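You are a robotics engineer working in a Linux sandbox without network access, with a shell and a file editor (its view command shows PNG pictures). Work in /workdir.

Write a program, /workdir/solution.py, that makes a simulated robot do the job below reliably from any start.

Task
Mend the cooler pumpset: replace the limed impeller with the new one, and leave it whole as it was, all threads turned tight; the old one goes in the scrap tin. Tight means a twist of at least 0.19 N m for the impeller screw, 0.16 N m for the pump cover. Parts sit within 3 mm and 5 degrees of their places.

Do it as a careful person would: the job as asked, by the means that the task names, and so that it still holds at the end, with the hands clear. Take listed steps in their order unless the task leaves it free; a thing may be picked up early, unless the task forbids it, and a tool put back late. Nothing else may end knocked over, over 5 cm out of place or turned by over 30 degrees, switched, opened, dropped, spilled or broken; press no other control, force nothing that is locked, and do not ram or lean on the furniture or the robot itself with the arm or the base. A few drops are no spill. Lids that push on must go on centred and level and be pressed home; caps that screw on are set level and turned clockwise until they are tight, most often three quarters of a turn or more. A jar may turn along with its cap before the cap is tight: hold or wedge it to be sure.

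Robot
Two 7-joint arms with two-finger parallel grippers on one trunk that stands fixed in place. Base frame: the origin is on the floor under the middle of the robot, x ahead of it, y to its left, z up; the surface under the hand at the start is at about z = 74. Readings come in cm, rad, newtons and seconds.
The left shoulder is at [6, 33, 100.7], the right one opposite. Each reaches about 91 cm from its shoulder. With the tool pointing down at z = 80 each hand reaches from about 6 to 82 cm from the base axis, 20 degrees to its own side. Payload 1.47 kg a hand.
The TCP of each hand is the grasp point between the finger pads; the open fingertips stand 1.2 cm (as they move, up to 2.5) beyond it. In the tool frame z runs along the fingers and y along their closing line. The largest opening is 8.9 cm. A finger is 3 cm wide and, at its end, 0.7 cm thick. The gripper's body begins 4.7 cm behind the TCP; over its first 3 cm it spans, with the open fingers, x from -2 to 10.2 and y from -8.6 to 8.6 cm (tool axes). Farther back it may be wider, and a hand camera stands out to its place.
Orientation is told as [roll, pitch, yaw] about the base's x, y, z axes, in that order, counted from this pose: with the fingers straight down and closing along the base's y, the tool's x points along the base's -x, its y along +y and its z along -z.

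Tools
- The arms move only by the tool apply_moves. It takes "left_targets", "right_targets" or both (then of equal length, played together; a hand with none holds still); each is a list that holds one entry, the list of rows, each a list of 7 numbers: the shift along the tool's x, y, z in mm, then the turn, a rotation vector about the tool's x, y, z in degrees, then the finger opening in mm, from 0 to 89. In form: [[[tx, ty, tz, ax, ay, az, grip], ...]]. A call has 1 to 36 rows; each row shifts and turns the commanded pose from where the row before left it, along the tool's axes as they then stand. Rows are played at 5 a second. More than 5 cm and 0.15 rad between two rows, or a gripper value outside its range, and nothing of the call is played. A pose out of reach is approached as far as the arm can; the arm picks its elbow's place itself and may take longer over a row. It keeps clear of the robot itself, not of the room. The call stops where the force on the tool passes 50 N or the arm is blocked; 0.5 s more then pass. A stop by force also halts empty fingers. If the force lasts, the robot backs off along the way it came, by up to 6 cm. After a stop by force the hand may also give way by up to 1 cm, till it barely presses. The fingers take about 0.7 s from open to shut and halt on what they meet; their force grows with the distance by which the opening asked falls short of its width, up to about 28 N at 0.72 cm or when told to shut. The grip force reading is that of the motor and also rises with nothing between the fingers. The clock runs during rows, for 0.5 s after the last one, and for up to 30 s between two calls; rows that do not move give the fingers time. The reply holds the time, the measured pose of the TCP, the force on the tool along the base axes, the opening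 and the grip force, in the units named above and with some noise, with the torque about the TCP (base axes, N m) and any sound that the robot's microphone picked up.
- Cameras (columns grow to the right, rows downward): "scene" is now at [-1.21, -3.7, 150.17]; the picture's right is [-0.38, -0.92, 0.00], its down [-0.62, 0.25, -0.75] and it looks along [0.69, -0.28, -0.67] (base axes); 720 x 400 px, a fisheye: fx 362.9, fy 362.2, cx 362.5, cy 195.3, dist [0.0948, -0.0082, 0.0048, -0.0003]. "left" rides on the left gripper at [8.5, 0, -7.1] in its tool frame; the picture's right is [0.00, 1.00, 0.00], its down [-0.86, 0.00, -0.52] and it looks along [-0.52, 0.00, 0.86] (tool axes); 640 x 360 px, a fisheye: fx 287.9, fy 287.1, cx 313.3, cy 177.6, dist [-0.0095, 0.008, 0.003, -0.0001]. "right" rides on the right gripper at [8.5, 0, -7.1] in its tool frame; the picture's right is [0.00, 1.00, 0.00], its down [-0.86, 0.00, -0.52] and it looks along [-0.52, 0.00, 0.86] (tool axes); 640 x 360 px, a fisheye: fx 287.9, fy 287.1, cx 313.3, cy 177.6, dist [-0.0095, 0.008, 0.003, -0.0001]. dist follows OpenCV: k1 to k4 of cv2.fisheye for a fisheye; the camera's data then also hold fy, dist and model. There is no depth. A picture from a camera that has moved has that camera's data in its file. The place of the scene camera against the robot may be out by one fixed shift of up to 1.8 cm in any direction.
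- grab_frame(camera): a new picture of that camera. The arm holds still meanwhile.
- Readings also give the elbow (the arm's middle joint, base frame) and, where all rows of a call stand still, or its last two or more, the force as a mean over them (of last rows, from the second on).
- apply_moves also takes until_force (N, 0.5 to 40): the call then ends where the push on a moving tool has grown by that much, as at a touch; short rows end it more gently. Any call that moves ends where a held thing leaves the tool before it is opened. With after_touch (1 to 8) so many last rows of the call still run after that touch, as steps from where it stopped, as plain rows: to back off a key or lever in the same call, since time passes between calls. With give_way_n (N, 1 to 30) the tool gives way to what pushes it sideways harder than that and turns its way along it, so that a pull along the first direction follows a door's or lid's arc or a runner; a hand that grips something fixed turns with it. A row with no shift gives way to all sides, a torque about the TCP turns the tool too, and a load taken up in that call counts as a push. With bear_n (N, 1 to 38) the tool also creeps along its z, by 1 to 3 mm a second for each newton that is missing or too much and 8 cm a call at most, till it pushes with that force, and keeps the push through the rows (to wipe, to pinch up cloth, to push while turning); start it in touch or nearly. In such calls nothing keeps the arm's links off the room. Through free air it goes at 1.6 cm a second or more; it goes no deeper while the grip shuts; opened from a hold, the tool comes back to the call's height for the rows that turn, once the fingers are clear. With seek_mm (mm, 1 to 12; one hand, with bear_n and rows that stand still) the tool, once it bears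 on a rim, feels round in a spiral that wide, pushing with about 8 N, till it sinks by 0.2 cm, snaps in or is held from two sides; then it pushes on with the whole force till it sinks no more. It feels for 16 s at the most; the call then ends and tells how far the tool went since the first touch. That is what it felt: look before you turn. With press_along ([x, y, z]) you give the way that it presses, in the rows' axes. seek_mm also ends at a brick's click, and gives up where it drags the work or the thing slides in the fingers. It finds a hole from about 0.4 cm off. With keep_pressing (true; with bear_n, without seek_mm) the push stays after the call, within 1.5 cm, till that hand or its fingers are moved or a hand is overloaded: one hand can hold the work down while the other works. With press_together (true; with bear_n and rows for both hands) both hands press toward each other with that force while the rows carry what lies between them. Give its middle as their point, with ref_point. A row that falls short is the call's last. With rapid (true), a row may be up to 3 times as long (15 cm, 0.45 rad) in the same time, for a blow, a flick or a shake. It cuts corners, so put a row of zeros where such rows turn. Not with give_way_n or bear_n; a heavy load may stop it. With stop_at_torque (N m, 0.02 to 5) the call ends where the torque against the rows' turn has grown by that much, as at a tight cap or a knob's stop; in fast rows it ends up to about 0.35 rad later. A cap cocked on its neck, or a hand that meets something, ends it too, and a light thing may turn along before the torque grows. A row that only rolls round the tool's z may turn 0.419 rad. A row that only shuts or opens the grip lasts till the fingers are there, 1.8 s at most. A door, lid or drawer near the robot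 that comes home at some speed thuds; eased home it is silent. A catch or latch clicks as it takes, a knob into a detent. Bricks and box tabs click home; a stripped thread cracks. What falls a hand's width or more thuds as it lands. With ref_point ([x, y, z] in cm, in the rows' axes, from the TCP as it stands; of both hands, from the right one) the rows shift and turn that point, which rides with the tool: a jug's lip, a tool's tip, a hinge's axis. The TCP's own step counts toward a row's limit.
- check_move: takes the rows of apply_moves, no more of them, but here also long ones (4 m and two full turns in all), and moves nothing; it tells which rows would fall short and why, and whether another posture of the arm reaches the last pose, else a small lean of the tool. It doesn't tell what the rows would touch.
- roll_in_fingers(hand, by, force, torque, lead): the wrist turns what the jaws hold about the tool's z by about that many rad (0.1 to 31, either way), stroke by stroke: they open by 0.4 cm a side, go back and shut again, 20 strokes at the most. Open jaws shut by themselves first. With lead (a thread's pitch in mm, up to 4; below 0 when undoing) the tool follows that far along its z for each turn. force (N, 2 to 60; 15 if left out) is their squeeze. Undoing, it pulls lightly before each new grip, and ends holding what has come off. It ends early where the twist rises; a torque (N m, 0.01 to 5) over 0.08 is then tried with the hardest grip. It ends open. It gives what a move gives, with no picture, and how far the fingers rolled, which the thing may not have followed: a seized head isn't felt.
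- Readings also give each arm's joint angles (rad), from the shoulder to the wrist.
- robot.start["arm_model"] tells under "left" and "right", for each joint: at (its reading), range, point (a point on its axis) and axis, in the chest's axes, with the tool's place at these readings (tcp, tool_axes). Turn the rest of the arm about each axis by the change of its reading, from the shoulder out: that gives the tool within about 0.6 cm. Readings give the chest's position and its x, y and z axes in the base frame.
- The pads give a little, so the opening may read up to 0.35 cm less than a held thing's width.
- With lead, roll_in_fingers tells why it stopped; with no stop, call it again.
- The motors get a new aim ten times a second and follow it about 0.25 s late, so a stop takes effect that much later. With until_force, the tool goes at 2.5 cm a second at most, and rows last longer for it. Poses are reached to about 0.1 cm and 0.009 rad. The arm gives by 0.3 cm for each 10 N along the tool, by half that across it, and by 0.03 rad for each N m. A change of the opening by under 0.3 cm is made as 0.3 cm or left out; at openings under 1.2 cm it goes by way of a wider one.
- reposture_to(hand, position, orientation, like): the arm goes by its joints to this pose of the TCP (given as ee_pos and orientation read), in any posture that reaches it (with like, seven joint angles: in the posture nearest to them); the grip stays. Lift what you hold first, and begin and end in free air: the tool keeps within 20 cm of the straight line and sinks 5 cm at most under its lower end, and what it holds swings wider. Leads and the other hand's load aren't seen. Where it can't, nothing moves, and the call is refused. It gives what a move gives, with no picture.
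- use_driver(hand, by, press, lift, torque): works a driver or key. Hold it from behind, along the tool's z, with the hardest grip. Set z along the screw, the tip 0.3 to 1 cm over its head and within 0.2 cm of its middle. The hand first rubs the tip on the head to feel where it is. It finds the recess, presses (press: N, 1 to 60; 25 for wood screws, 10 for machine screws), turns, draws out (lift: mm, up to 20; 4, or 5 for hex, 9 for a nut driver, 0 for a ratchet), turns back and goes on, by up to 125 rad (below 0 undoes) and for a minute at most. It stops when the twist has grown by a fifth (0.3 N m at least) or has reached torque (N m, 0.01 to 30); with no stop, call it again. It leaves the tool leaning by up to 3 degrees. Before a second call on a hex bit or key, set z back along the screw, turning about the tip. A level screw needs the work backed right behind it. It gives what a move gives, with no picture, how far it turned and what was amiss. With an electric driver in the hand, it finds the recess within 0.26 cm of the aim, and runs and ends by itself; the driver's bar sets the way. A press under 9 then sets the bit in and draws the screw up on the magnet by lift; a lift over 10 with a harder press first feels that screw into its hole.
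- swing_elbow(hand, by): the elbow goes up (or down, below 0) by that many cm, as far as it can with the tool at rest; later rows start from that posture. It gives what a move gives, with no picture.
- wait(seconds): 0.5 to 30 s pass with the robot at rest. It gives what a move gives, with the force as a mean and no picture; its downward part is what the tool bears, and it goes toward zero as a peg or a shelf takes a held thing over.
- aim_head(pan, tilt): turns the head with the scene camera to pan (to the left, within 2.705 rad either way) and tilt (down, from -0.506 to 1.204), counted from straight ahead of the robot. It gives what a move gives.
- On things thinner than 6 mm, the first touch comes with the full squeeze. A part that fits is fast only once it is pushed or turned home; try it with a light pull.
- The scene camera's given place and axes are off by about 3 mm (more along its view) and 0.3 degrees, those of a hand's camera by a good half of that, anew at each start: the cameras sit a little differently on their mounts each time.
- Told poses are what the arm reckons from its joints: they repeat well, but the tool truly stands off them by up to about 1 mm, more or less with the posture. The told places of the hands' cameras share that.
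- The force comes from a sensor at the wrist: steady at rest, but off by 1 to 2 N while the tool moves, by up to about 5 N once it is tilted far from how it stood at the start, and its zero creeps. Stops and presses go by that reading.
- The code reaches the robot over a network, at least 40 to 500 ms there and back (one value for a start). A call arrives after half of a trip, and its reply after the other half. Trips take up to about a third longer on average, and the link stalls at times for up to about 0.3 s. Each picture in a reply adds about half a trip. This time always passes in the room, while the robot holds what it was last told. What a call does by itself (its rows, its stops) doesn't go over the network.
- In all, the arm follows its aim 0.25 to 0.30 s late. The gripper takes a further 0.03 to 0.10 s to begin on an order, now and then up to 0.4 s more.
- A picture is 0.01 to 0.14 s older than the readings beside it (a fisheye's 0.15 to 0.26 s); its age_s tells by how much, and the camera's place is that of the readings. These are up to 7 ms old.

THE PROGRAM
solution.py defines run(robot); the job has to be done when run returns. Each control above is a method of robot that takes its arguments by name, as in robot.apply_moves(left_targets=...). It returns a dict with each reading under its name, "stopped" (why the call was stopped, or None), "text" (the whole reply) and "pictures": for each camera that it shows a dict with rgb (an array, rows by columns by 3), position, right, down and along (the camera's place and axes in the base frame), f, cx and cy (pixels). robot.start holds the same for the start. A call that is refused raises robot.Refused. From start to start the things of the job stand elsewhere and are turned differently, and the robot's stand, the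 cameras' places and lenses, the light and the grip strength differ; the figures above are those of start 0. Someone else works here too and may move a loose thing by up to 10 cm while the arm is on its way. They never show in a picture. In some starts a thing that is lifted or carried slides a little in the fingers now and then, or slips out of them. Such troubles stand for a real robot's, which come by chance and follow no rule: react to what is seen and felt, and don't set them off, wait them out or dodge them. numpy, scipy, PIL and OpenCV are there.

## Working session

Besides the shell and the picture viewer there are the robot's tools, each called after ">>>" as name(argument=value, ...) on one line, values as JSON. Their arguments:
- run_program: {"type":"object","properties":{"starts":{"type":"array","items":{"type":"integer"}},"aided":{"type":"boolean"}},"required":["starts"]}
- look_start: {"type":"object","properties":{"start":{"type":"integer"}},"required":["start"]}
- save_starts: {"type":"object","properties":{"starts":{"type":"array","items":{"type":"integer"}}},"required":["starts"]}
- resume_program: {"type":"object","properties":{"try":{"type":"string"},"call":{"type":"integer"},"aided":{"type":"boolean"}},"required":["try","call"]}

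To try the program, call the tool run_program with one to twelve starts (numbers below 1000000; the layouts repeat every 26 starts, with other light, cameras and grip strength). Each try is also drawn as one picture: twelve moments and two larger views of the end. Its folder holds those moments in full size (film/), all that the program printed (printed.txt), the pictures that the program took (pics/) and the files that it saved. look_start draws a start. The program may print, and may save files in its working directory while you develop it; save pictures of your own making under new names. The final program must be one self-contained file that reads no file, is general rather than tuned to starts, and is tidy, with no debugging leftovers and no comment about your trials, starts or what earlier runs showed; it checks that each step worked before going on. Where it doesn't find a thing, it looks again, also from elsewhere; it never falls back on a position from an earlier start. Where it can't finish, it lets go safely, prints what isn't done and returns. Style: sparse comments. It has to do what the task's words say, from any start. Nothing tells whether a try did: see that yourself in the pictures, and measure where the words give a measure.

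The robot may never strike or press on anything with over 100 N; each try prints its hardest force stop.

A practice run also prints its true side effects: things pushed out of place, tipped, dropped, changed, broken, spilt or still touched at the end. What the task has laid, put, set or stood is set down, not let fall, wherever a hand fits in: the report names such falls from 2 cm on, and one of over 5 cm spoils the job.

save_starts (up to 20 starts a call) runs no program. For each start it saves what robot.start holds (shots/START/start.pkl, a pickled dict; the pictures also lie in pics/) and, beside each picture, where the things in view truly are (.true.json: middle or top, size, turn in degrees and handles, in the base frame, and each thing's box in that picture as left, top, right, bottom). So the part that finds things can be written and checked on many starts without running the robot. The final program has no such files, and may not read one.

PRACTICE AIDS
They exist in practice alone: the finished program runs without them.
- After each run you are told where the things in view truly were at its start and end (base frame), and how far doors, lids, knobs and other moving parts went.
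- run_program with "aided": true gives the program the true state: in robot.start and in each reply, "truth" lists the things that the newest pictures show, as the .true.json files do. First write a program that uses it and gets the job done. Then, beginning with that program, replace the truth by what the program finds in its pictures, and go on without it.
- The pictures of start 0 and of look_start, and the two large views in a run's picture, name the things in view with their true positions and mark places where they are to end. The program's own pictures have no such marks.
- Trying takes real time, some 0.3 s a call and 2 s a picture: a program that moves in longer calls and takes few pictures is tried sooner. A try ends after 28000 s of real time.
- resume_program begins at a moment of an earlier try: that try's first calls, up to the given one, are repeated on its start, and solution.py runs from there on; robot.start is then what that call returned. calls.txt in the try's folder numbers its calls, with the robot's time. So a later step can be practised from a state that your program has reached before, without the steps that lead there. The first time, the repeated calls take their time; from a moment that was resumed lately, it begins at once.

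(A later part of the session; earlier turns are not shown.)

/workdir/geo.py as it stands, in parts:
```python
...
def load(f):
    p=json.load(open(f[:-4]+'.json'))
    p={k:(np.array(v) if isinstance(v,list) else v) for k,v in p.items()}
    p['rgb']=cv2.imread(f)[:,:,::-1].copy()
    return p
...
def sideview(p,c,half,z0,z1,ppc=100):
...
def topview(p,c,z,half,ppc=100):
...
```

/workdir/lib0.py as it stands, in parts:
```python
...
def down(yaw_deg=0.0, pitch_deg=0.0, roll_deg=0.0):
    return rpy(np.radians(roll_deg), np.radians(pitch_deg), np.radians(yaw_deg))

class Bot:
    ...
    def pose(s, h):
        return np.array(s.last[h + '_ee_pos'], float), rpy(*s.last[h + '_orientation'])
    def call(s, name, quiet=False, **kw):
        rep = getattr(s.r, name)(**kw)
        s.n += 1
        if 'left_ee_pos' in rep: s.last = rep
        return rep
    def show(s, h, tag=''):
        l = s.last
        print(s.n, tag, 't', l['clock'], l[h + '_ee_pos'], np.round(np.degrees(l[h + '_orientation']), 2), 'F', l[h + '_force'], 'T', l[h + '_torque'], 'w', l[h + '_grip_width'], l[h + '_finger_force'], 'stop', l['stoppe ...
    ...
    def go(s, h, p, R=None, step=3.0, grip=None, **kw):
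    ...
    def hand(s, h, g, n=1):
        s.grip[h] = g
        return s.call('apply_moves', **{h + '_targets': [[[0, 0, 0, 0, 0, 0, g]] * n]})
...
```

View /workdir/v/b.png

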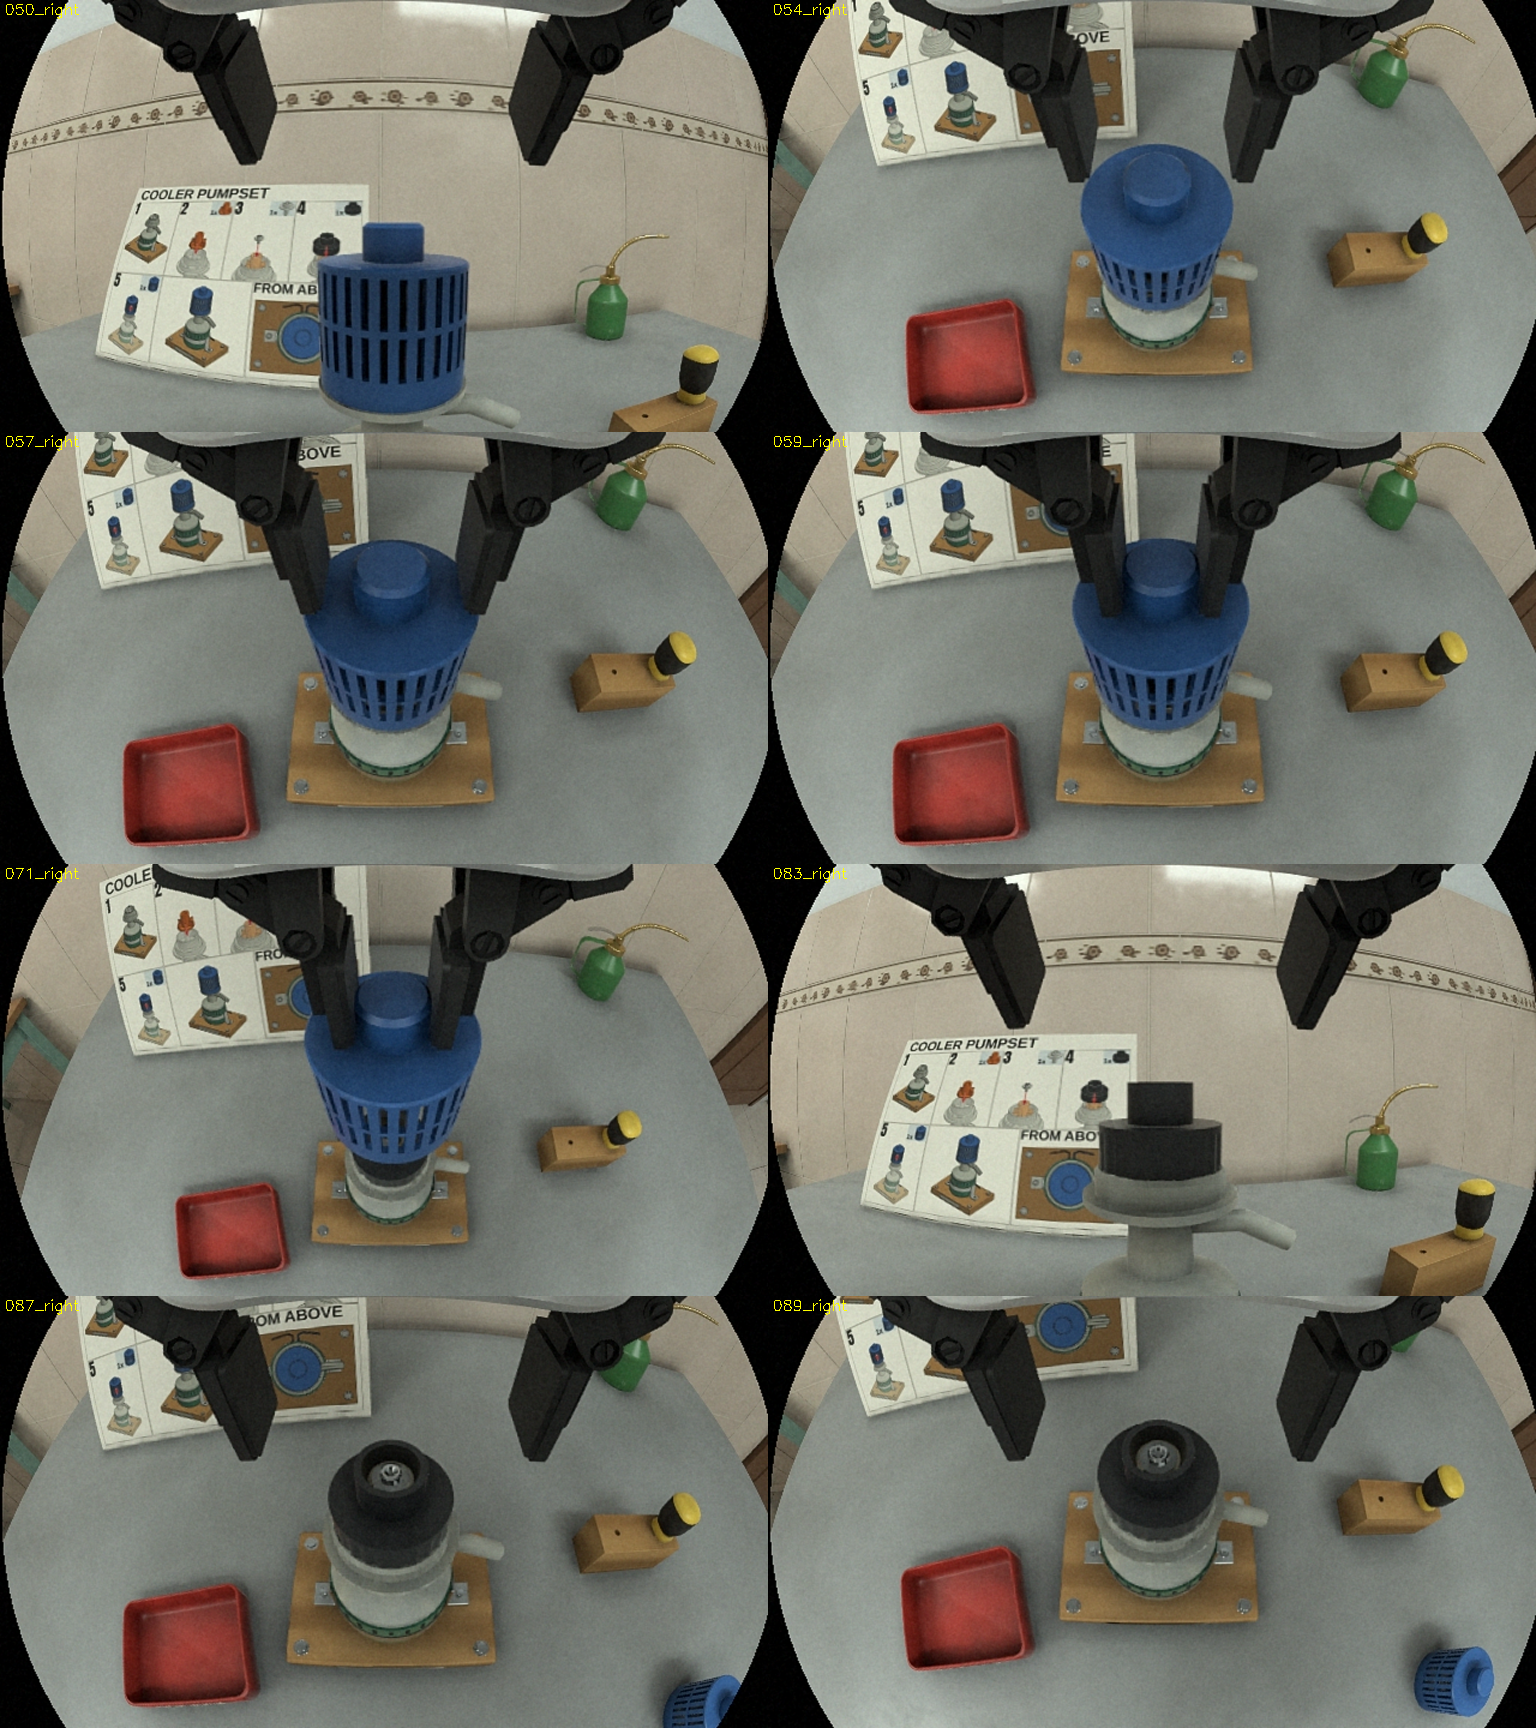

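```bash
cd /workdir; tail -8 runs/004_start0/calls.txt
cat > main1.py <<'E'

def tr(b, cam, names=None):
    r = b.call('grab_frame', camera=cam)
    for t in r.get('truth', []):
        if names is None or any(n in t['name'] for n in names): print('   T', t['name'], t.get('centre'), t['size'], t['yaw'], t.get('tilt'), t.get('foot_top_z'))
    return r['pictures'][cam]

def extra(r):
    keep=[l for l in r['text'].split('\n') if not l.startswith(('left_','right_','chest','head','clock'))]
    print('   X', keep, {k:v for k,v in r.items() if not k.startswith(('left','right','chest','head','clock','text','truth','pictures','stopped'))})

def run(robot):
    b = Bot(robot)
    h='right'
    b.go(h, [65, -5, 96], down(0), grip=45); b.show(h)
    b.go(h, [65, -5, 93.7], down(0)); b.show(h)
    b.hand(h, 0); b.show(h,'grip'); tr(b,h,['cover'])
    for i in range(12):
        r=b.call('apply_moves', right_targets=[[[0,0,0,0,0,-5 if i<4 else -15,0]]*2]); b.show(h,'turn'); extra(r)
        if i%4==3: tr(b,h,['cover'])
    b.hand(h,40)
    b.go(h, [65, -5, 93.8], down(0)); b.show(h)
    for i in range(5):
        r=b.call('roll_in_fingers', hand=h, by=-3.0, force=28, lead=-3); b.show(h,'roll'); extra(r); tr(b,h,['cover'])
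E
cat lib0.py main1.py > solution.py
```

```text
66 96.2 s apply_moves
67 96.4 s grab_frame
68 99.0 s apply_moves
69 100.2 s apply_moves
70 100.4 s grab_frame
71 101.8 s apply_moves
72 102.0 s grab_frame
73 103.5 s apply_moves
```

>>> resume_program(try="004_start0", call=73, aided=true)

```text
start 0: the program ran to its end; ended at 241 s after 31 calls; force stops 0; side effects: kpump cover is still touched; picture: runs/005_start0/film.png
truly, at the start (base frame, cm): new impeller middle [43.8, -19.0, 75.4], turned -116.0 degrees; pump cover middle [65.0, -5.0, 90.6], turned -90.0 degrees; pump strainer middle [65.0, -5.0, 91.3], turned -90.0 degrees; kpump scrap top [58.8, 13.2, 74.4], turned -75.0 degrees
truly, at the end (base frame, cm): new impeller middle [43.8, -19.0, 75.4], turned -116.0 degrees; impeller screw middle [65.0, -5.0, 91.4], turned -90.0 degrees; pump cover middle [65.0, -5.0, 91.7], turned 31.0 degrees; pump strainer middle [50.0, -35.0, 77.8], turned -89.0 degrees; kpump scrap top [58.8, 13.2, 74.4], turned -75.0 degrees; scrap tin middle [58.8, 13.2, 75.6], turned -75.0 degrees; stubby screwdriver middle [69.0, -31.6, 79.5], turned 90.0 degrees; leaflet middle [96.0, 19.2, 87.3], turned -86.0 degrees
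's z of: [6.109, 0.0]"] {}
17 turn t 118.3 [64.99, -4.97, 93.73] [-0.29 -0.29 48.7 ] F [-0.4, 0.1, 2.6] T [-0.21, -0.15, 0.01] w 3.0 28.1 stop None
   X ['right hand out of reach, approached as far as the arm can: row 1 (row 1: joint 7 at its end (1 is at the shoulder); short by 0.0 cm and 0.262 rad)', "right joints allow a turn about the tool's z of: [6.109, 0.0]"] {}
18 turn t 119.2 [64.99, -4.97, 93.73] [-0.29 -0.29 48.7 ] F [-0.4, 0.1, 2.7] T [-0.21, -0.14, 0.02] w 3.0 28.0 stop None
   X ['right hand out of reach, approached as far as the arm can: row 1 (row 1: joint 7 at its end (1 is at the shoulder); short by 0.0 cm and 0.262 rad)', "right joints allow a turn about the tool's z of: [6.109, 0.0]"] {}
   T pump cover [65.0, -5.0, 90.7] [5.6, 5.6, 3.8] -41.0 0 [88.7, 92.6]
21  t 122.8 [65.0, -5.0, 93.81] [ 0.11 -0.11  0.  ] F [0.0, 0.5, -0.1] T [-0.08, 0.0, 0.0] w 4.0 0.0 stop None
22 roll t 151.5 [65.07, -4.99, 93.97] [ 0.29  0.11 -7.68] F [0.0, 0.2, -0.1] T [-0.03, 0.0, -0.01] w 4.44 0.1 stop None
   X ['fingers rolled: -3.002', 'strokes: 3'] {'fingers rolled': -3.002, 'strokes': 3}
   T pump cover [65.0, -5.0, 90.8] [5.6, 5.6, 3.8] 130.0 0 [88.9, 92.7]
24 roll t 179.8 [65.01, -4.96, 94.1] [ -0.11   0.29 -15.41] F [-0.1, 0.3, 0.3] T [-0.04, -0.01, -0.01] w 4.44 0.1 stop None
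   X ['fingers rolled: -3.002', 'strokes: 3'] {'fingers rolled': -3.002, 'strokes': 3}
   T pump cover [65.0, -5.0, 90.9] [5.6, 5.6, 3.8] -59.0 0 [89.0, 92.8]
26 roll t 208.4 [64.93, -4.91, 94.26] [ -0.69   0.23 -23.43] F [-0.3, 0.1, 0.1] T [-0.01, -0.04, -0.01] w 4.44 0.1 stop None
   X ['fingers rolled: -3.002', 'strokes: 3'] {'fingers rolled': -3.002, 'strokes': 3}
   T pump cover [65.0, -5.0, 91.1] [5.6, 5.6, 3.8] 113.0 0 [89.2, 93.0]
28 roll t 224.5 [64.93, -5.01, 94.84] [-0.63  0.52 16.79] F [-0.2, 0.2, 0.0] T [-0.04, -0.02, -0.02] w 2.93 27.6 stop it has come off its thread and is still held
   X ['fingers rolled: -2.793', 'strokes: 2', 'stopped: it has come off its thread and is still held'] {'fingers rolled': -2.793, 'strokes': 2}
   T pump cover [65.0, -5.0, 91.7] [5.6, 5.6, 3.8] -87.0 0 [89.8, 93.6]
30 roll t 240.3 [65.09, -4.94, 95.3] [-0.63  0.4  16.79] F [-0.1, 0.3, 0.0] T [-0.06, -0.02, 0.0] w 2.93 28.3 stop it has come off its thread and is still held
   X ['fingers rolled: -2.094', 'strokes: 2', 'stopped: it has come off its thread and is still held'] {'fingers rolled': -2.094, 'strokes': 2}
   T pump cover [65.0, -5.0, 91.7] [5.6, 5.6, 3.8] 31.0 1 [89.8, 93.7]
```

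```bash
cd /workdir; cut -c1-170 runs/005_start0/printed.txt | head -32; cat > joint.py <<'E'
E
python3 - <<'E'
import sys; sys.path.insert(0,'/workdir')
from geo import *
a=sideview(load('/workdir/runs/004_start0/pics/083_right.png'),[65,-5],4.5,84,94,80)
b=sideview(load('/workdir/runs/004_start0/pics/050_right.png'),[65,-5],4.5,86,96,80)
cv2.imwrite('/workdir/v/a.png',np.hstack([a,b]))
E
```

```text
1  t 104.5 [64.93, -4.97, 95.95] [-0.11  0.23  0.  ] F [0.0, 0.5, 0.3] T [-0.07, 0.0, 0.01] w 4.48 0.0 stop None
2  t 105.6 [64.95, -4.96, 93.68] [0.29 0.   0.  ] F [-0.1, 0.3, -0.1] T [-0.04, -0.01, 0.0] w 4.48 0.1 stop None
3 grip t 106.8 [65.01, -4.99, 93.68] [0.29 0.   0.  ] F [0.0, 0.3, 0.1] T [-0.04, 0.02, -0.01] w 3.0 27.4 stop None
   T pump cover [65.0, -5.0, 90.6] [5.6, 5.6, 3.8] -90.0 0 [88.7, 92.5]
5 turn t 108.2 [65.01, -4.99, 93.68] [0.29 0.   9.51] F [-0.1, 0.9, -0.2] T [-0.04, 0.01, -0.26] w 3.0 27.7 stop None
   X ["right joints allow a turn about the tool's z of: [6.283, -0.175]"] {}
6 turn t 109.2 [65.01, -4.99, 93.69] [ 0.4   0.   19.71] F [0.2, 0.9, 0.5] T [-0.06, 0.02, -0.12] w 3.0 28.3 stop None
   X ["right joints allow a turn about the tool's z of: [6.283, 0.0]"] {}
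7 turn t 110.3 [65.01, -4.98, 93.7] [ 0.29 -0.11 29.79] F [0.8, 0.4, 0.0] T [-0.05, 0.05, -0.03] w 3.0 28.0 stop None
   X ["right joints allow a turn about the tool's z of: [6.283, 0.0]"] {}
8 turn t 111.4 [65.0, -4.97, 93.71] [-0.11 -0.11 39.99] F [0.2, 0.8, 1.5] T [-0.06, 0.05, -0.03] w 3.0 27.8 stop None
   X ["right joints allow a turn about the tool's z of: [6.283, 0.0]"] {}
   T pump cover [65.0, -5.0, 90.6] [5.6, 5.6, 3.8] -50.0 0 [88.7, 92.5]
10 turn t 112.8 [64.99, -4.97, 93.73] [-0.4  -0.23 48.82] F [-0.1, 0.8, 2.0] T [-0.23, -0.17, 0.04] w 3.0 28.1 stop None
   X ['right hand out of reach, approached as far as the arm can: row 1 (row 1: joint 7 at its end (1 is at the shoulder); short by 0.0 cm and 0.105 rad)', "right joints 
11 turn t 113.7 [64.99, -4.97, 93.73] [-0.29 -0.29 48.82] F [-0.5, 0.1, 2.7] T [-0.21, -0.15, 0.01] w 3.0 27.4 stop None
   X ['right hand out of reach, approached as far as the arm can: row 1 (row 1: joint 7 at its end (1 is at the shoulder); short by 0.0 cm and 0.262 rad)', "right joints 
12 turn t 114.5 [64.99, -4.97, 93.73] [-0.29 -0.29 48.82] F [-0.4, 0.0, 2.7] T [-0.2, -0.16, 0.01] w 3.0 28.0 stop None
   X ['right hand out of reach, approached as far as the arm can: row 1 (row 1: joint 7 at its end (1 is at the shoulder); short by 0.0 cm and 0.262 rad)', "right joints 
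13 turn t 115.4 [64.99, -4.97, 93.73] [-0.29 -0.29 48.7 ] F [-0.6, 0.1, 2.7] T [-0.23, -0.17, 0.01] w 3.0 28.1 stop None
   X ['right hand out of reach, approached as far as the arm can: row 1 (row 1: joint 7 at its end (1 is at the shoulder); short by 0.0 cm and 0.262 rad)', "right joints 
   T pump cover [65.0, -5.0, 90.7] [5.6, 5.6, 3.8] -41.0 0 [88.7, 92.6]
15 turn t 116.5 [64.99, -4.97, 93.73] [-0.29 -0.29 48.7 ] F [-0.3, 0.1, 2.6] T [-0.22, -0.14, 0.01] w 3.0 28.0 stop None
   X ['right hand out of reach, approached as far as the arm can: row 1 (row 1: joint 7 at its end (1 is at the shoulder); short by 0.0 cm and 0.262 rad)', "right joints 
16 turn t 117.4 [64.99, -4.97, 93.73] [-0.29 -0.29 48.7 ] F [-0.5, 0.1, 2.7] T [-0.22, -0.15, 0.01] w 3.0 28.1 stop None
   X ['right hand out of reach, approached as far as the arm can: row 1 (row 1: joint 7 at its end (1 is at the shoulder); short by 0.0 cm and 0.262 rad)', "right joints 
17 turn t 118.3 [64.99, -4.97, 93.73] [-0.29 -0.29 48.7 ] F [-0.4, 0.1, 2.6] T [-0.21, -0.15, 0.01] w 3.0 28.1 stop None
   X ['right hand out of reach, approached as far as the arm can: row 1 (row 1: joint 7 at its end (1 is at the shoulder); short by 0.0 cm and 0.262 rad)', "right joints 
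18 turn t 119.2 [64.99, -4.97, 93.73] [-0.29 -0.29 48.7 ] F [-0.4, 0.1, 2.7] T [-0.21, -0.14, 0.02] w 3.0 28.0 stop None
   X ['right hand out of reach, approached as far as the arm can: row 1 (row 1: joint 7 at its end (1 is at the shoulder); short by 0.0 cm and 0.262 rad)', "right joints 
   T pump cover [65.0, -5.0, 90.7] [5.6, 5.6, 3.8] -41.0 0 [88.7, 92.6]
21  t 122.8 [65.0, -5.0, 93.81] [ 0.11 -0.11  0.  ] F [0.0, 0.5, -0.1] T [-0.08, 0.0, 0.0] w 4.0 0.0 stop None
```

View /workdir/v/a.png

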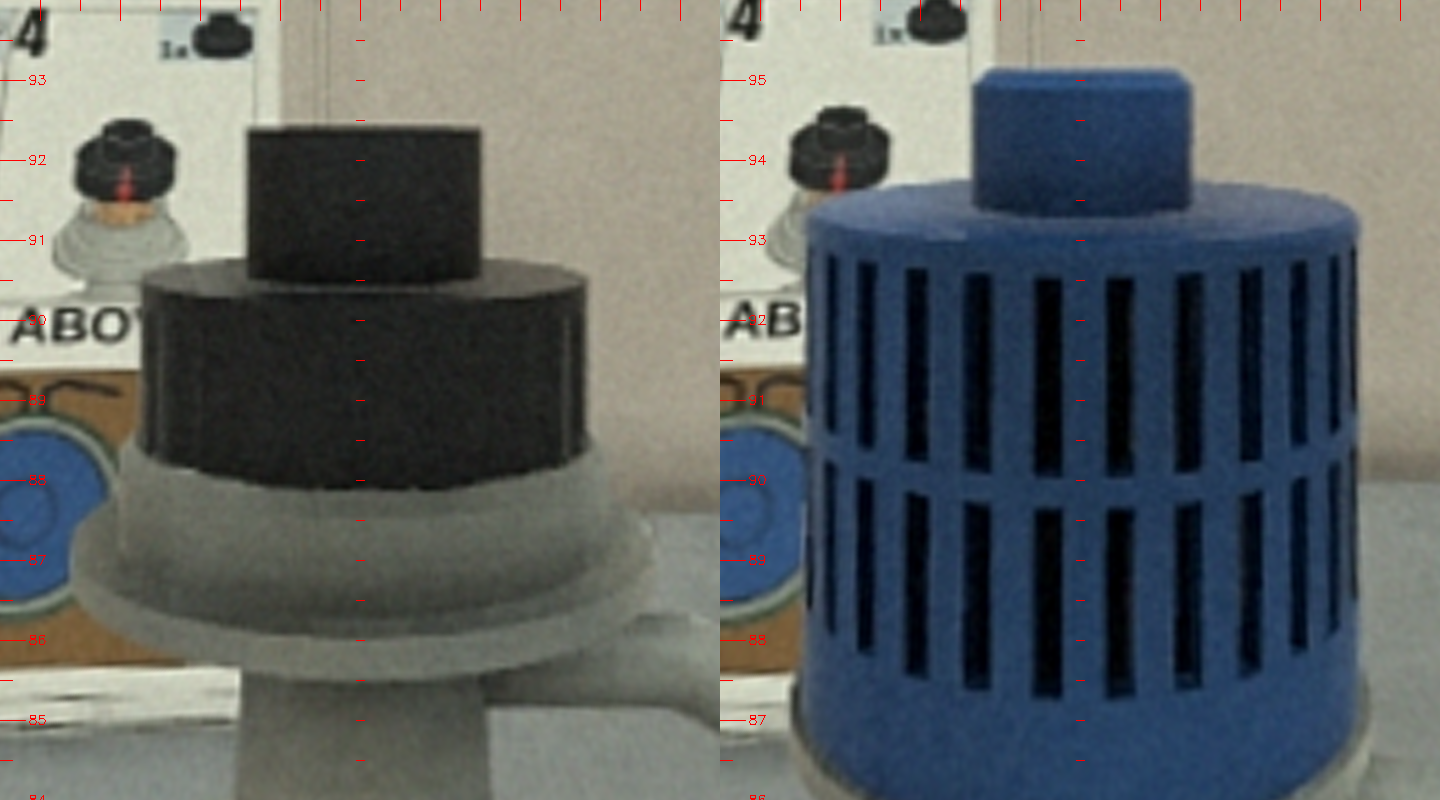

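```bash
cd /workdir; tail -6 runs/005_start0/calls.txt
python3 - <<'E'
s=open('/workdir/main1.py').read()
open('/workdir/dbg.py','w').write(s[:s.index('def run(')])
E
cat > main1.py <<'E'

def run(robot):
    b = Bot(robot)
    h='right'
    b.grip[h]=0
    b.go(h, [65, -5, 100], step=1); b.show(h); tr(b,h,['cover'])
    b.go(h, [52, -26, 100], down(0)); b.show(h)
    b.go(h, [52, -26, 81], down(0)); b.show(h)
    b.go(h, [52, -26, 77.5], down(0), step=0.15, until_force=3); b.show(h,'set')
    b.hand(h,60)
    b.go(h, [52, -26, 100], down(0)); b.show(h)
    b.hand(h,89)
    b.go(h, [52, -5, 100], down(0,-59))
    b.go(h, [64, -5, 96], down(0,-59)); tr(b,h,['imp'])
    b.go(h, [60, -5, 100], down(0))
    b.go(h, [65, -5, 93], down(0)); tr(b,h,['imp'])
    b.go(h, [67, -5, 91], down(0)); tr(b,h,['imp'])
    b.go(h, [65, -5, 96], down(0))
    b.go(h, [60, -28, 96], down(0))
    b.go(h, [69, -26.5, 86], down(0), grip=40); tr(b,h,['driver'])
    b.go(h, [60, -28, 96], down(0), grip=89)
    b.go(h, [58, -29, 87], down(0,-50)); tr(b,h,['driver'])
    b.go(h, [55, -20, 100], down(0))
    b.go(h, [65, -5, 98], down(0))
E
cat lib0.py dbg.py main1.py > solution.py
```

```text
99 208.4 s roll_in_fingers
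100 208.6 s grab_frame
101 224.5 s roll_in_fingers
102 224.7 s grab_frame
103 240.3 s roll_in_fingers
104 240.4 s grab_frame
```

>>> resume_program(try="005_start0", call=102, aided=true)

```text
start 0: the program ran to its end; ended at 268 s after 25 calls; force stops 0; side effects: none; picture: runs/006_start0/film.png
truly, at the start (base frame, cm): new impeller middle [43.8, -19.0, 75.4], turned -116.0 degrees; pump cover middle [65.0, -5.0, 90.6], turned -90.0 degrees; pump strainer middle [65.0, -5.0, 91.3], turned -90.0 degrees; kpump scrap top [58.8, 13.2, 74.4], turned -75.0 degrees
truly, at the end (base frame, cm): new impeller middle [43.8, -19.0, 75.4], turned -116.0 degrees; impeller screw middle [65.0, -5.0, 91.4], turned -90.0 degrees; pump cover middle [52.1, -26.0, 75.9], turned -104.0 degrees; pump strainer middle [50.0, -35.0, 77.8], turned -89.0 degrees; limed impeller middle [65.0, -5.0, 90.3], turned -90.0 degrees; kpump scrap top [58.8, 13.2, 74.4], turned -75.0 degrees; scrap tin middle [58.8, 13.2, 75.6], turned -75.0 degrees; stubby screwdriver middle [69.0, -31.6, 79.5], turned 90.0 degrees; leaflet middle [96.0, 19.2, 87.3], turned -86.0 degrees
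1  t 226.7 [64.94, -4.97, 100.01] [-0.63  0.52 16.84] F [-0.3, 0.1, -0.2] T [-0.02, -0.04, -0.01] w 2.93 28.2 stop None
   T pump cover [65.0, -5.0, 96.8] [5.6, 5.6, 3.8] -87.0 0 [94.9, 98.7]
3  t 229.4 [52.05, -26.03, 99.96] [ 0.06 -0.06 -0.11] F [-0.2, 0.5, -0.2] T [-0.08, -0.01, -0.01] w 2.93 27.5 stop None
4  t 231.4 [52.0, -25.94, 81.04] [ 0.   -0.06  0.  ] F [0.1, 0.4, 0.6] T [-0.07, 0.01, -0.01] w 2.93 27.8 stop None
5 set t 235.2 [52.01, -26.04, 79.09] [ 0.   -0.11  0.4 ] F [0.1, 0.4, 0.6] T [-0.05, -0.01, 0.0] w 2.93 27.1 stop stopped in row 15 (right hand): the force on the tool changed by as much as was asked; the commanded pose now lies on the row's line, as far along as the tool got
7  t 238.5 [51.96, -26.01, 100.05] [ 0.11  0.11 -0.11] F [0.0, 0.2, 0.2] T [-0.04, 0.01, 0.0] w 6.03 0.1 stop None
   T new impeller [43.8, -19.0, 75.4] [3.7, 3.7, 2.8] -116.0 0 [74.0, 76.8]
   T impeller screw [65.0, -5.0, 91.4] [1.6, 1.6, 1.6] -90.0 0 [90.6, 92.2]
   T limed impeller [65.0, -5.0, 90.3] [3.7, 3.7, 2.8] -90.0 0 [88.9, 91.7]
   T new impeller [43.8, -19.0, 75.4] [3.7, 3.7, 2.8] -116.0 0 [74.0, 76.8]
   T impeller screw [65.0, -5.0, 91.4] [1.6, 1.6, 1.6] -90.0 0 [90.6, 92.2]
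   T limed impeller [65.0, -5.0, 90.3] [3.7, 3.7, 2.8] -90.0 0 [88.9, 91.7]
   T new impeller [43.8, -19.0, 75.4] [3.7, 3.7, 2.8] -116.0 0 [74.0, 76.8]
   T impeller screw [65.0, -5.0, 91.4] [1.6, 1.6, 1.6] -90.0 0 [90.6, 92.2]
   T limed impeller [65.0, -5.0, 90.3] [3.7, 3.7, 2.8] -90.0 0 [88.9, 91.7]
   T stubby screwdriver [69.0, -31.6, 79.5] [9.5, 3.6, 3.3] 90.0 83 [74.6, 84.5]
   T stubby screwdriver [69.0, -31.6, 79.5] [9.5, 3.6, 3.3] 90.0 83 [74.6, 84.5]
```

```bash
cd /workdir; ls runs/006_start0/pics | grep png; python3 - <<'E'
import sys,glob; sys.path.insert(0,'/workdir')
from geo import *
F=sorted(glob.glob('/workdir/runs/006_start0/pics/*right.png'))[-5:]
print(F)
a=sideview(load(F[0]),[65,-5],3.5,87,94,100)
b=topview(load(F[1]),[65,-5],91.7,3.5,100)
c=topview(load(F[3]),[69,-28.5],79,7,50)
d=sideview(load(F[4]),[69,-29],7,73,87,50)
cv2.imwrite('/workdir/v/a.png',np.vstack([np.hstack([a,b]),np.hstack([c,d])]))
E
```

```text
129_right.png
131_right.png
141_right.png
145_right.png
147_right.png
151_right.png
154_right.png
['/workdir/runs/006_start0/pics/141_right.png', '/workdir/runs/006_start0/pics/145_right.png', '/workdir/runs/006_start0/pics/147_right.png', '/workdir/runs/006_start0/pics/151_right.png', '/workdir/runs/006_start0/pics/154_right.png']
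```

View /workdir/v/a.png

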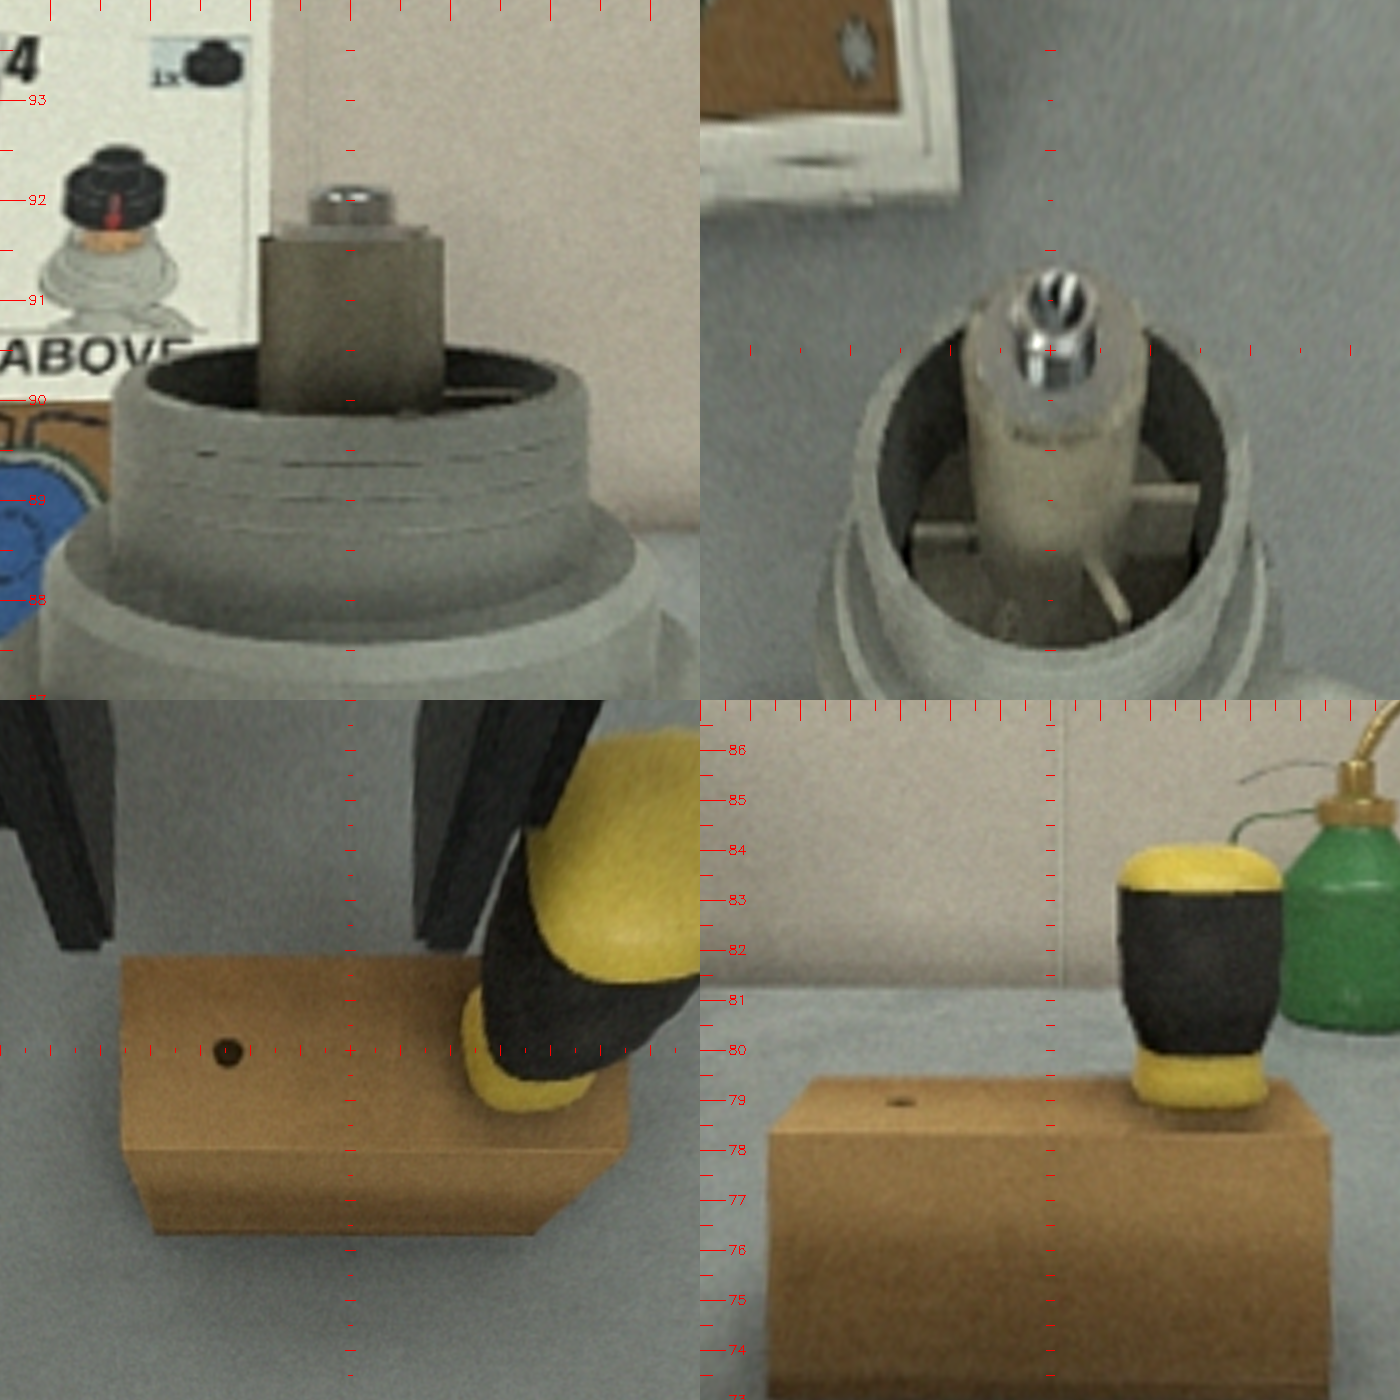

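```bash
cd /workdir; tail -2 runs/006_start0/calls.txt
cat > main1.py <<'E'

def run(robot):
    b = Bot(robot)
    h='right'
    b.go(h, [65, -5, 96], down(-30), grip=14); b.show(h)
    b.go(h, [65, -5, 94.8], down(-30), step=0.3); b.show(h)
    b.go(h, [65, -5, 94.0], down(-30), step=0.05, until_force=2); b.show(h,'touch')
    p,R=b.pose(h)
    b.go(h, [65,-5,p[2]+0.03], down(-30)); b.show(h)
    b.hand(h, 0); b.show(h,'grip'); tr(b,h,['screw '])
    for i in range(10):
        r=b.call('apply_moves', right_targets=[[[0,0,0,0,0,-2,0]]*2]); b.show(h,'turn')
    tr(b,h,['impeller screw','limed'])
    for i in range(12):
        r=b.call('apply_moves', right_targets=[[[0,0,0,0,0,3,0]]*2]); b.show(h,'turn')
    tr(b,h,['impeller screw','limed'])
E
cat lib0.py dbg.py main1.py > solution.py
```

```text
126 265.1 s apply_moves
127 267.9 s apply_moves
```

>>> resume_program(try="006_start0", call=127, aided=true)

```text
start 0: the program ran to its end; ended at 302 s after 30 calls; force stops 0; side effects: kpump screw is still touched; picture: runs/007_start0/film.png
truly, at the start (base frame, cm): new impeller middle [43.8, -19.0, 75.4], turned -116.0 degrees; pump cover middle [65.0, -5.0, 90.6], turned -90.0 degrees; pump strainer middle [65.0, -5.0, 91.3], turned -90.0 degrees; kpump scrap top [58.8, 13.2, 74.4], turned -75.0 degrees
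truly, at the end (base frame, cm): new impeller middle [43.8, -19.0, 75.4], turned -116.0 degrees; impeller screw middle [65.0, -5.0, 91.4], turned -89.0 degrees; pump cover middle [52.1, -26.0, 75.9], turned -104.0 degrees; pump strainer middle [50.0, -35.0, 77.8], turned -89.0 degrees; limed impeller middle [65.0, -5.0, 90.3], turned -90.0 degrees; kpump scrap top [58.8, 13.2, 74.4], turned -75.0 degrees; scrap tin middle [58.8, 13.2, 75.6], turned -75.0 degrees; stubby screwdriver middle [69.0, -31.6, 79.5], turned 90.0 degrees; leaflet middle [96.0, 19.2, 87.3], turned -86.0 degrees
ne
11 turn t 282.7 [65.02, -4.97, 94.32] [ -0.11  -0.11 -10.08] F [0.4, 0.4, 0.0] T [-0.1, 0.06, -0.06] w 0.88 28.3 stop None
12 turn t 283.8 [65.02, -4.97, 94.32] [-0.11 -0.23 -6.13] F [-0.3, -0.3, 0.2] T [-0.05, 0.0, -0.03] w 0.88 27.6 stop None
13 turn t 284.8 [65.01, -4.97, 94.33] [-0.17 -0.17 -1.89] F [0.1, 0.4, 0.1] T [-0.08, 0.07, -0.07] w 0.88 28.2 stop None
14 turn t 285.9 [65.02, -4.96, 94.33] [-0.17 -0.29  2.12] F [0.0, 0.4, 0.1] T [-0.06, -0.01, -0.03] w 0.88 27.8 stop None
15 turn t 287.0 [65.01, -4.97, 94.33] [-0.11 -0.34  5.9 ] F [2.1, 2.2, 0.1] T [0.02, -0.01, -0.05] w 0.88 27.8 stop None
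16 turn t 288.1 [65.0, -4.97, 94.33] [ 0.   -0.29  9.91] F [0.1, 0.4, 0.4] T [-0.06, 0.04, -0.04] w 0.88 28.3 stop None
   T impeller screw [65.0, -5.0, 91.4] [1.6, 1.6, 1.6] -88.0 0 [90.6, 92.2]
   T limed impeller [65.0, -5.0, 90.3] [3.7, 3.7, 2.8] -90.0 0 [88.9, 91.7]
18 turn t 289.4 [65.01, -4.97, 94.33] [ 0.   -0.29  4.3 ] F [-0.4, 0.1, 0.6] T [-0.06, 0.01, 0.05] w 0.88 27.8 stop None
19 turn t 290.4 [65.0, -4.97, 94.33] [ 0.   -0.29 -1.78] F [0.6, 0.4, 0.0] T [-0.05, 0.05, 0.03] w 0.88 27.9 stop None
20 turn t 291.5 [65.0, -4.97, 94.33] [ 0.   -0.23 -7.68] F [0.5, 0.9, 0.1] T [-0.05, 0.04, 0.05] w 0.88 28.3 stop None
21 turn t 292.6 [65.0, -4.98, 94.33] [  0.    -0.23 -13.69] F [0.4, 0.3, 0.1] T [-0.05, 0.04, 0.03] w 0.88 28.2 stop None
22 turn t 293.7 [65.0, -4.98, 94.33] [  0.    -0.17 -19.6 ] F [0.0, 0.3, 0.1] T [-0.09, -0.01, 0.0] w 0.88 28.1 stop None
23 turn t 294.8 [65.0, -4.98, 94.33] [  0.11  -0.17 -25.78] F [0.2, 0.3, -0.1] T [-0.08, 0.0, 0.03] w 0.88 27.6 stop None
24 turn t 295.8 [65.01, -4.99, 94.33] [  0.11  -0.23 -31.57] F [0.8, 0.6, 0.0] T [-0.07, 0.05, 0.07] w 0.88 27.6 stop None
25 turn t 296.9 [65.01, -4.99, 94.33] [  0.11  -0.17 -37.59] F [0.1, 0.4, 0.2] T [-0.11, -0.01, 0.08] w 0.88 27.9 stop None
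26 turn t 298.0 [64.99, -4.97, 94.33] [  0.11  -0.11 -43.6 ] F [0.1, 0.1, 0.0] T [-0.07, 0.01, 0.04] w 0.88 27.7 stop None
27 turn t 299.1 [64.99, -4.98, 94.33] [  0.11  -0.17 -50.02] F [-0.1, 0.4, 0.2] T [-0.09, -0.01, 0.03] w 0.88 28.4 stop None
28 turn t 300.1 [64.99, -4.97, 94.34] [  0.    -0.23 -55.58] F [0.0, 0.2, 0.1] T [-0.02, 0.01, 0.01] w 0.88 27.5 stop None
29 turn t 301.2 [65.0, -5.0, 94.34] [  0.    -0.17 -61.88] F [0.1, 0.3, 0.1] T [-0.09, 0.01, 0.04] w 0.88 27.9 stop None
   T impeller screw [65.0, -5.0, 91.4] [1.6, 1.6, 1.6] -89.0 0 [90.6, 92.2]
   T limed impeller [65.0, -5.0, 90.3] [3.7, 3.7, 2.8] -90.0 0 [88.9, 91.7]
```

```bash
cd /workdir; cat > main1.py <<'E'

def run(robot):
    b = Bot(robot)
    h='right'
    b.go(h, [65, -25, 100], down(0), grip=55)
    b.go(h, [69, -32, 88], down(0)); tr(b,h,['driver'])
    b.go(h, [69, -32, 82], down(0), step=1); b.show(h)
    b.hand(h, 0); b.show(h,'grip'); tr(b,h,['driver'])
    b.go(h, [69, -32, 83], down(0), step=0.3); b.show(h)
    b.go(h, [69, -32, 90], down(0), step=1); b.show(h); tr(b,h,['driver'])
    b.go(h, [60, -22, 88], down(0)); tr(b,h,['driver'])
    b.go(h, [60, -22, 83], down(0))
    b.go(h, [60, -22, 80], down(0), step=0.1, until_force=2); b.show(h,'table');  tr(b,h,['driver'])
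    L=b.pose(h)[0][2]-74; print('L',L)
    b.go(h, [60, -22, 102], down(0))
    b.go(h, [65, -5, 102], down(0)); tr(b,h,['driver'])
    b.go(h, [65, -5, 92.2+L+0.5], down(0)); b.show(h); tr(b,h,['driver'])
    r=b.call('use_driver', hand=h, by=-3, press=10, lift=4); b.show(h,'drv'); extra(r); tr(b,h,['driver','impeller screw','limed'])
    r=b.call('use_driver', hand=h, by=-6.28, press=10, lift=4); b.show(h,'drv'); extra(r); tr(b,h,['driver','impeller screw','limed'])
    r=b.call('use_driver', hand=h, by=-30, press=10, lift=4); b.show(h,'drv'); extra(r); tr(b,h,['driver','impeller screw','limed'])
E
cat lib0.py dbg.py main1.py > solution.py
```

```text
(no output)
```

>>> resume_program(try="006_start0", call=127, aided=true)

```text
start 0: the program ran to its end; ended at 397 s after 25 calls; force stops 0; side effects: kpump driver is still touched; picture: runs/008_start0/film.png
truly, at the start (base frame, cm): new impeller middle [43.8, -19.0, 75.4], turned -116.0 degrees; pump cover middle [65.0, -5.0, 90.6], turned -90.0 degrees; pump strainer middle [65.0, -5.0, 91.3], turned -90.0 degrees; kpump scrap top [58.8, 13.2, 74.4], turned -75.0 degrees
truly, at the end (base frame, cm): new impeller middle [43.8, -19.0, 75.4], turned -116.0 degrees; impeller screw middle [65.0, -5.0, 91.7], turned -87.0 degrees; pump cover middle [52.1, -26.0, 75.9], turned -104.0 degrees; pump strainer middle [50.0, -35.0, 77.8], turned -89.0 degrees; limed impeller middle [65.0, -5.0, 90.3], turned -90.0 degrees; kpump scrap top [58.8, 13.2, 74.4], turned -75.0 degrees; stubby screwdriver middle [65.0, -4.7, 97.4], turned 88.0 degrees; scrap tin middle [58.8, 13.2, 75.6], turned -75.0 degrees; leaflet middle [96.0, 19.2, 87.3], turned -86.0 degrees
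.01, 0.0] w 5.47 0.0 stop None
5 grip t 276.9 [68.99, -31.95, 81.92] [ 0.23  0.11 -0.11] F [0.3, 0.4, 0.2] T [-0.07, 0.02, 0.0] w 3.12 27.5 stop None
   T stubby screwdriver [69.0, -31.6, 79.5] [9.5, 3.6, 3.3] 90.0 84 [74.6, 84.5]
7  t 278.6 [68.99, -32.0, 82.99] [ 0.29  0.   -0.11] F [0.1, 0.6, -0.8] T [-0.02, 0.01, 0.0] w 3.12 28.0 stop None
8  t 280.8 [69.02, -32.03, 90.06] [-0.29 -0.23  0.52] F [0.1, 0.2, -0.8] T [-0.04, 0.03, -0.01] w 3.12 28.1 stop None
   T stubby screwdriver [69.1, -31.7, 87.7] [9.5, 3.6, 3.3] 89.0 84 [82.8, 92.6]
   T stubby screwdriver [60.0, -21.7, 85.6] [9.5, 3.6, 3.3] 93.0 84 [80.7, 90.5]
13 table t 289.1 [60.02, -21.88, 81.19] [ 0.11 -0.11  0.  ] F [0.3, 0.4, 0.2] T [-0.09, 0.03, 0.0] w 3.12 27.7 stop stopped in row 21 (right hand): the force on the tool changed by as much as was asked; the commanded pose now lies on the row's line, as far along as the tool got
   T stubby screwdriver [60.0, -21.5, 78.8] [9.5, 3.6, 3.3] 90.0 84 [73.9, 83.7]
L 7.189999999999998
   T stubby screwdriver [65.1, -4.6, 99.6] [9.5, 3.6, 3.3] 90.0 84 [94.7, 104.5]
18  t 294.4 [64.87, -4.9, 99.96] [ 0.11 -0.11  0.  ] F [-0.5, 0.2, -0.5] T [-0.06, -0.04, 0.01] w 3.12 27.9 stop None
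   T stubby screwdriver [64.9, -4.6, 97.5] [9.5, 3.6, 3.3] 92.0 84 [92.6, 102.4]
20 drv t 323.4 [65.02, -5.07, 99.17] [   0.4     0.4  -101.41] F [-0.1, 0.9, -0.9] T [-0.09, 0.03, -0.01] w 3.12 27.9 stop None
   X ['turned: -2.985'] {'turned': -2.985}
   T impeller screw [65.0, -5.0, 91.4] [1.6, 1.6, 1.6] 83.0 0 [90.6, 92.2]
   T limed impeller [65.0, -5.0, 90.3] [3.7, 3.7, 2.8] -90.0 0 [88.9, 91.7]
   T stubby screwdriver [65.4, -5.1, 96.9] [9.5, 3.6, 3.3] -6.0 83 [91.9, 101.8]
22 drv t 344.0 [65.02, -5.02, 99.31] [ 1.7000e-01 -1.1000e-01 -1.1591e+02] F [-0.3, 0.3, -0.6] T [-0.16, 0.04, 0.0] w 3.12 27.9 stop None
   X ['turned: -6.248'] {'turned': -6.248}
   T impeller screw [65.0, -5.0, 91.5] [1.6, 1.6, 1.6] 74.0 0 [90.7, 92.3]
   T limed impeller [65.0, -5.0, 90.3] [3.7, 3.7, 2.8] -90.0 0 [88.9, 91.7]
   T stubby screwdriver [65.3, -5.2, 97.0] [9.5, 3.6, 3.3] -22.0 84 [92.0, 101.9]
24 drv t 396.3 [65.03, -5.03, 99.78] [ 0.29 -1.32 -5.61] F [0.0, 0.7, -1.2] T [-0.12, 0.02, 0.0] w 3.12 27.6 stop None
   X ['turned: -17.122'] {'turned': -17.122}
   T impeller screw [65.0, -5.0, 91.7] [1.6, 1.6, 1.6] -87.0 0 [90.9, 92.5]
   T limed impeller [65.0, -5.0, 90.3] [3.7, 3.7, 2.8] -90.0 0 [88.9, 91.7]
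   T stubby screwdriver [65.0, -4.7, 97.4] [9.5, 3.6, 3.3] 88.0 83 [92.5, 102.4]
```

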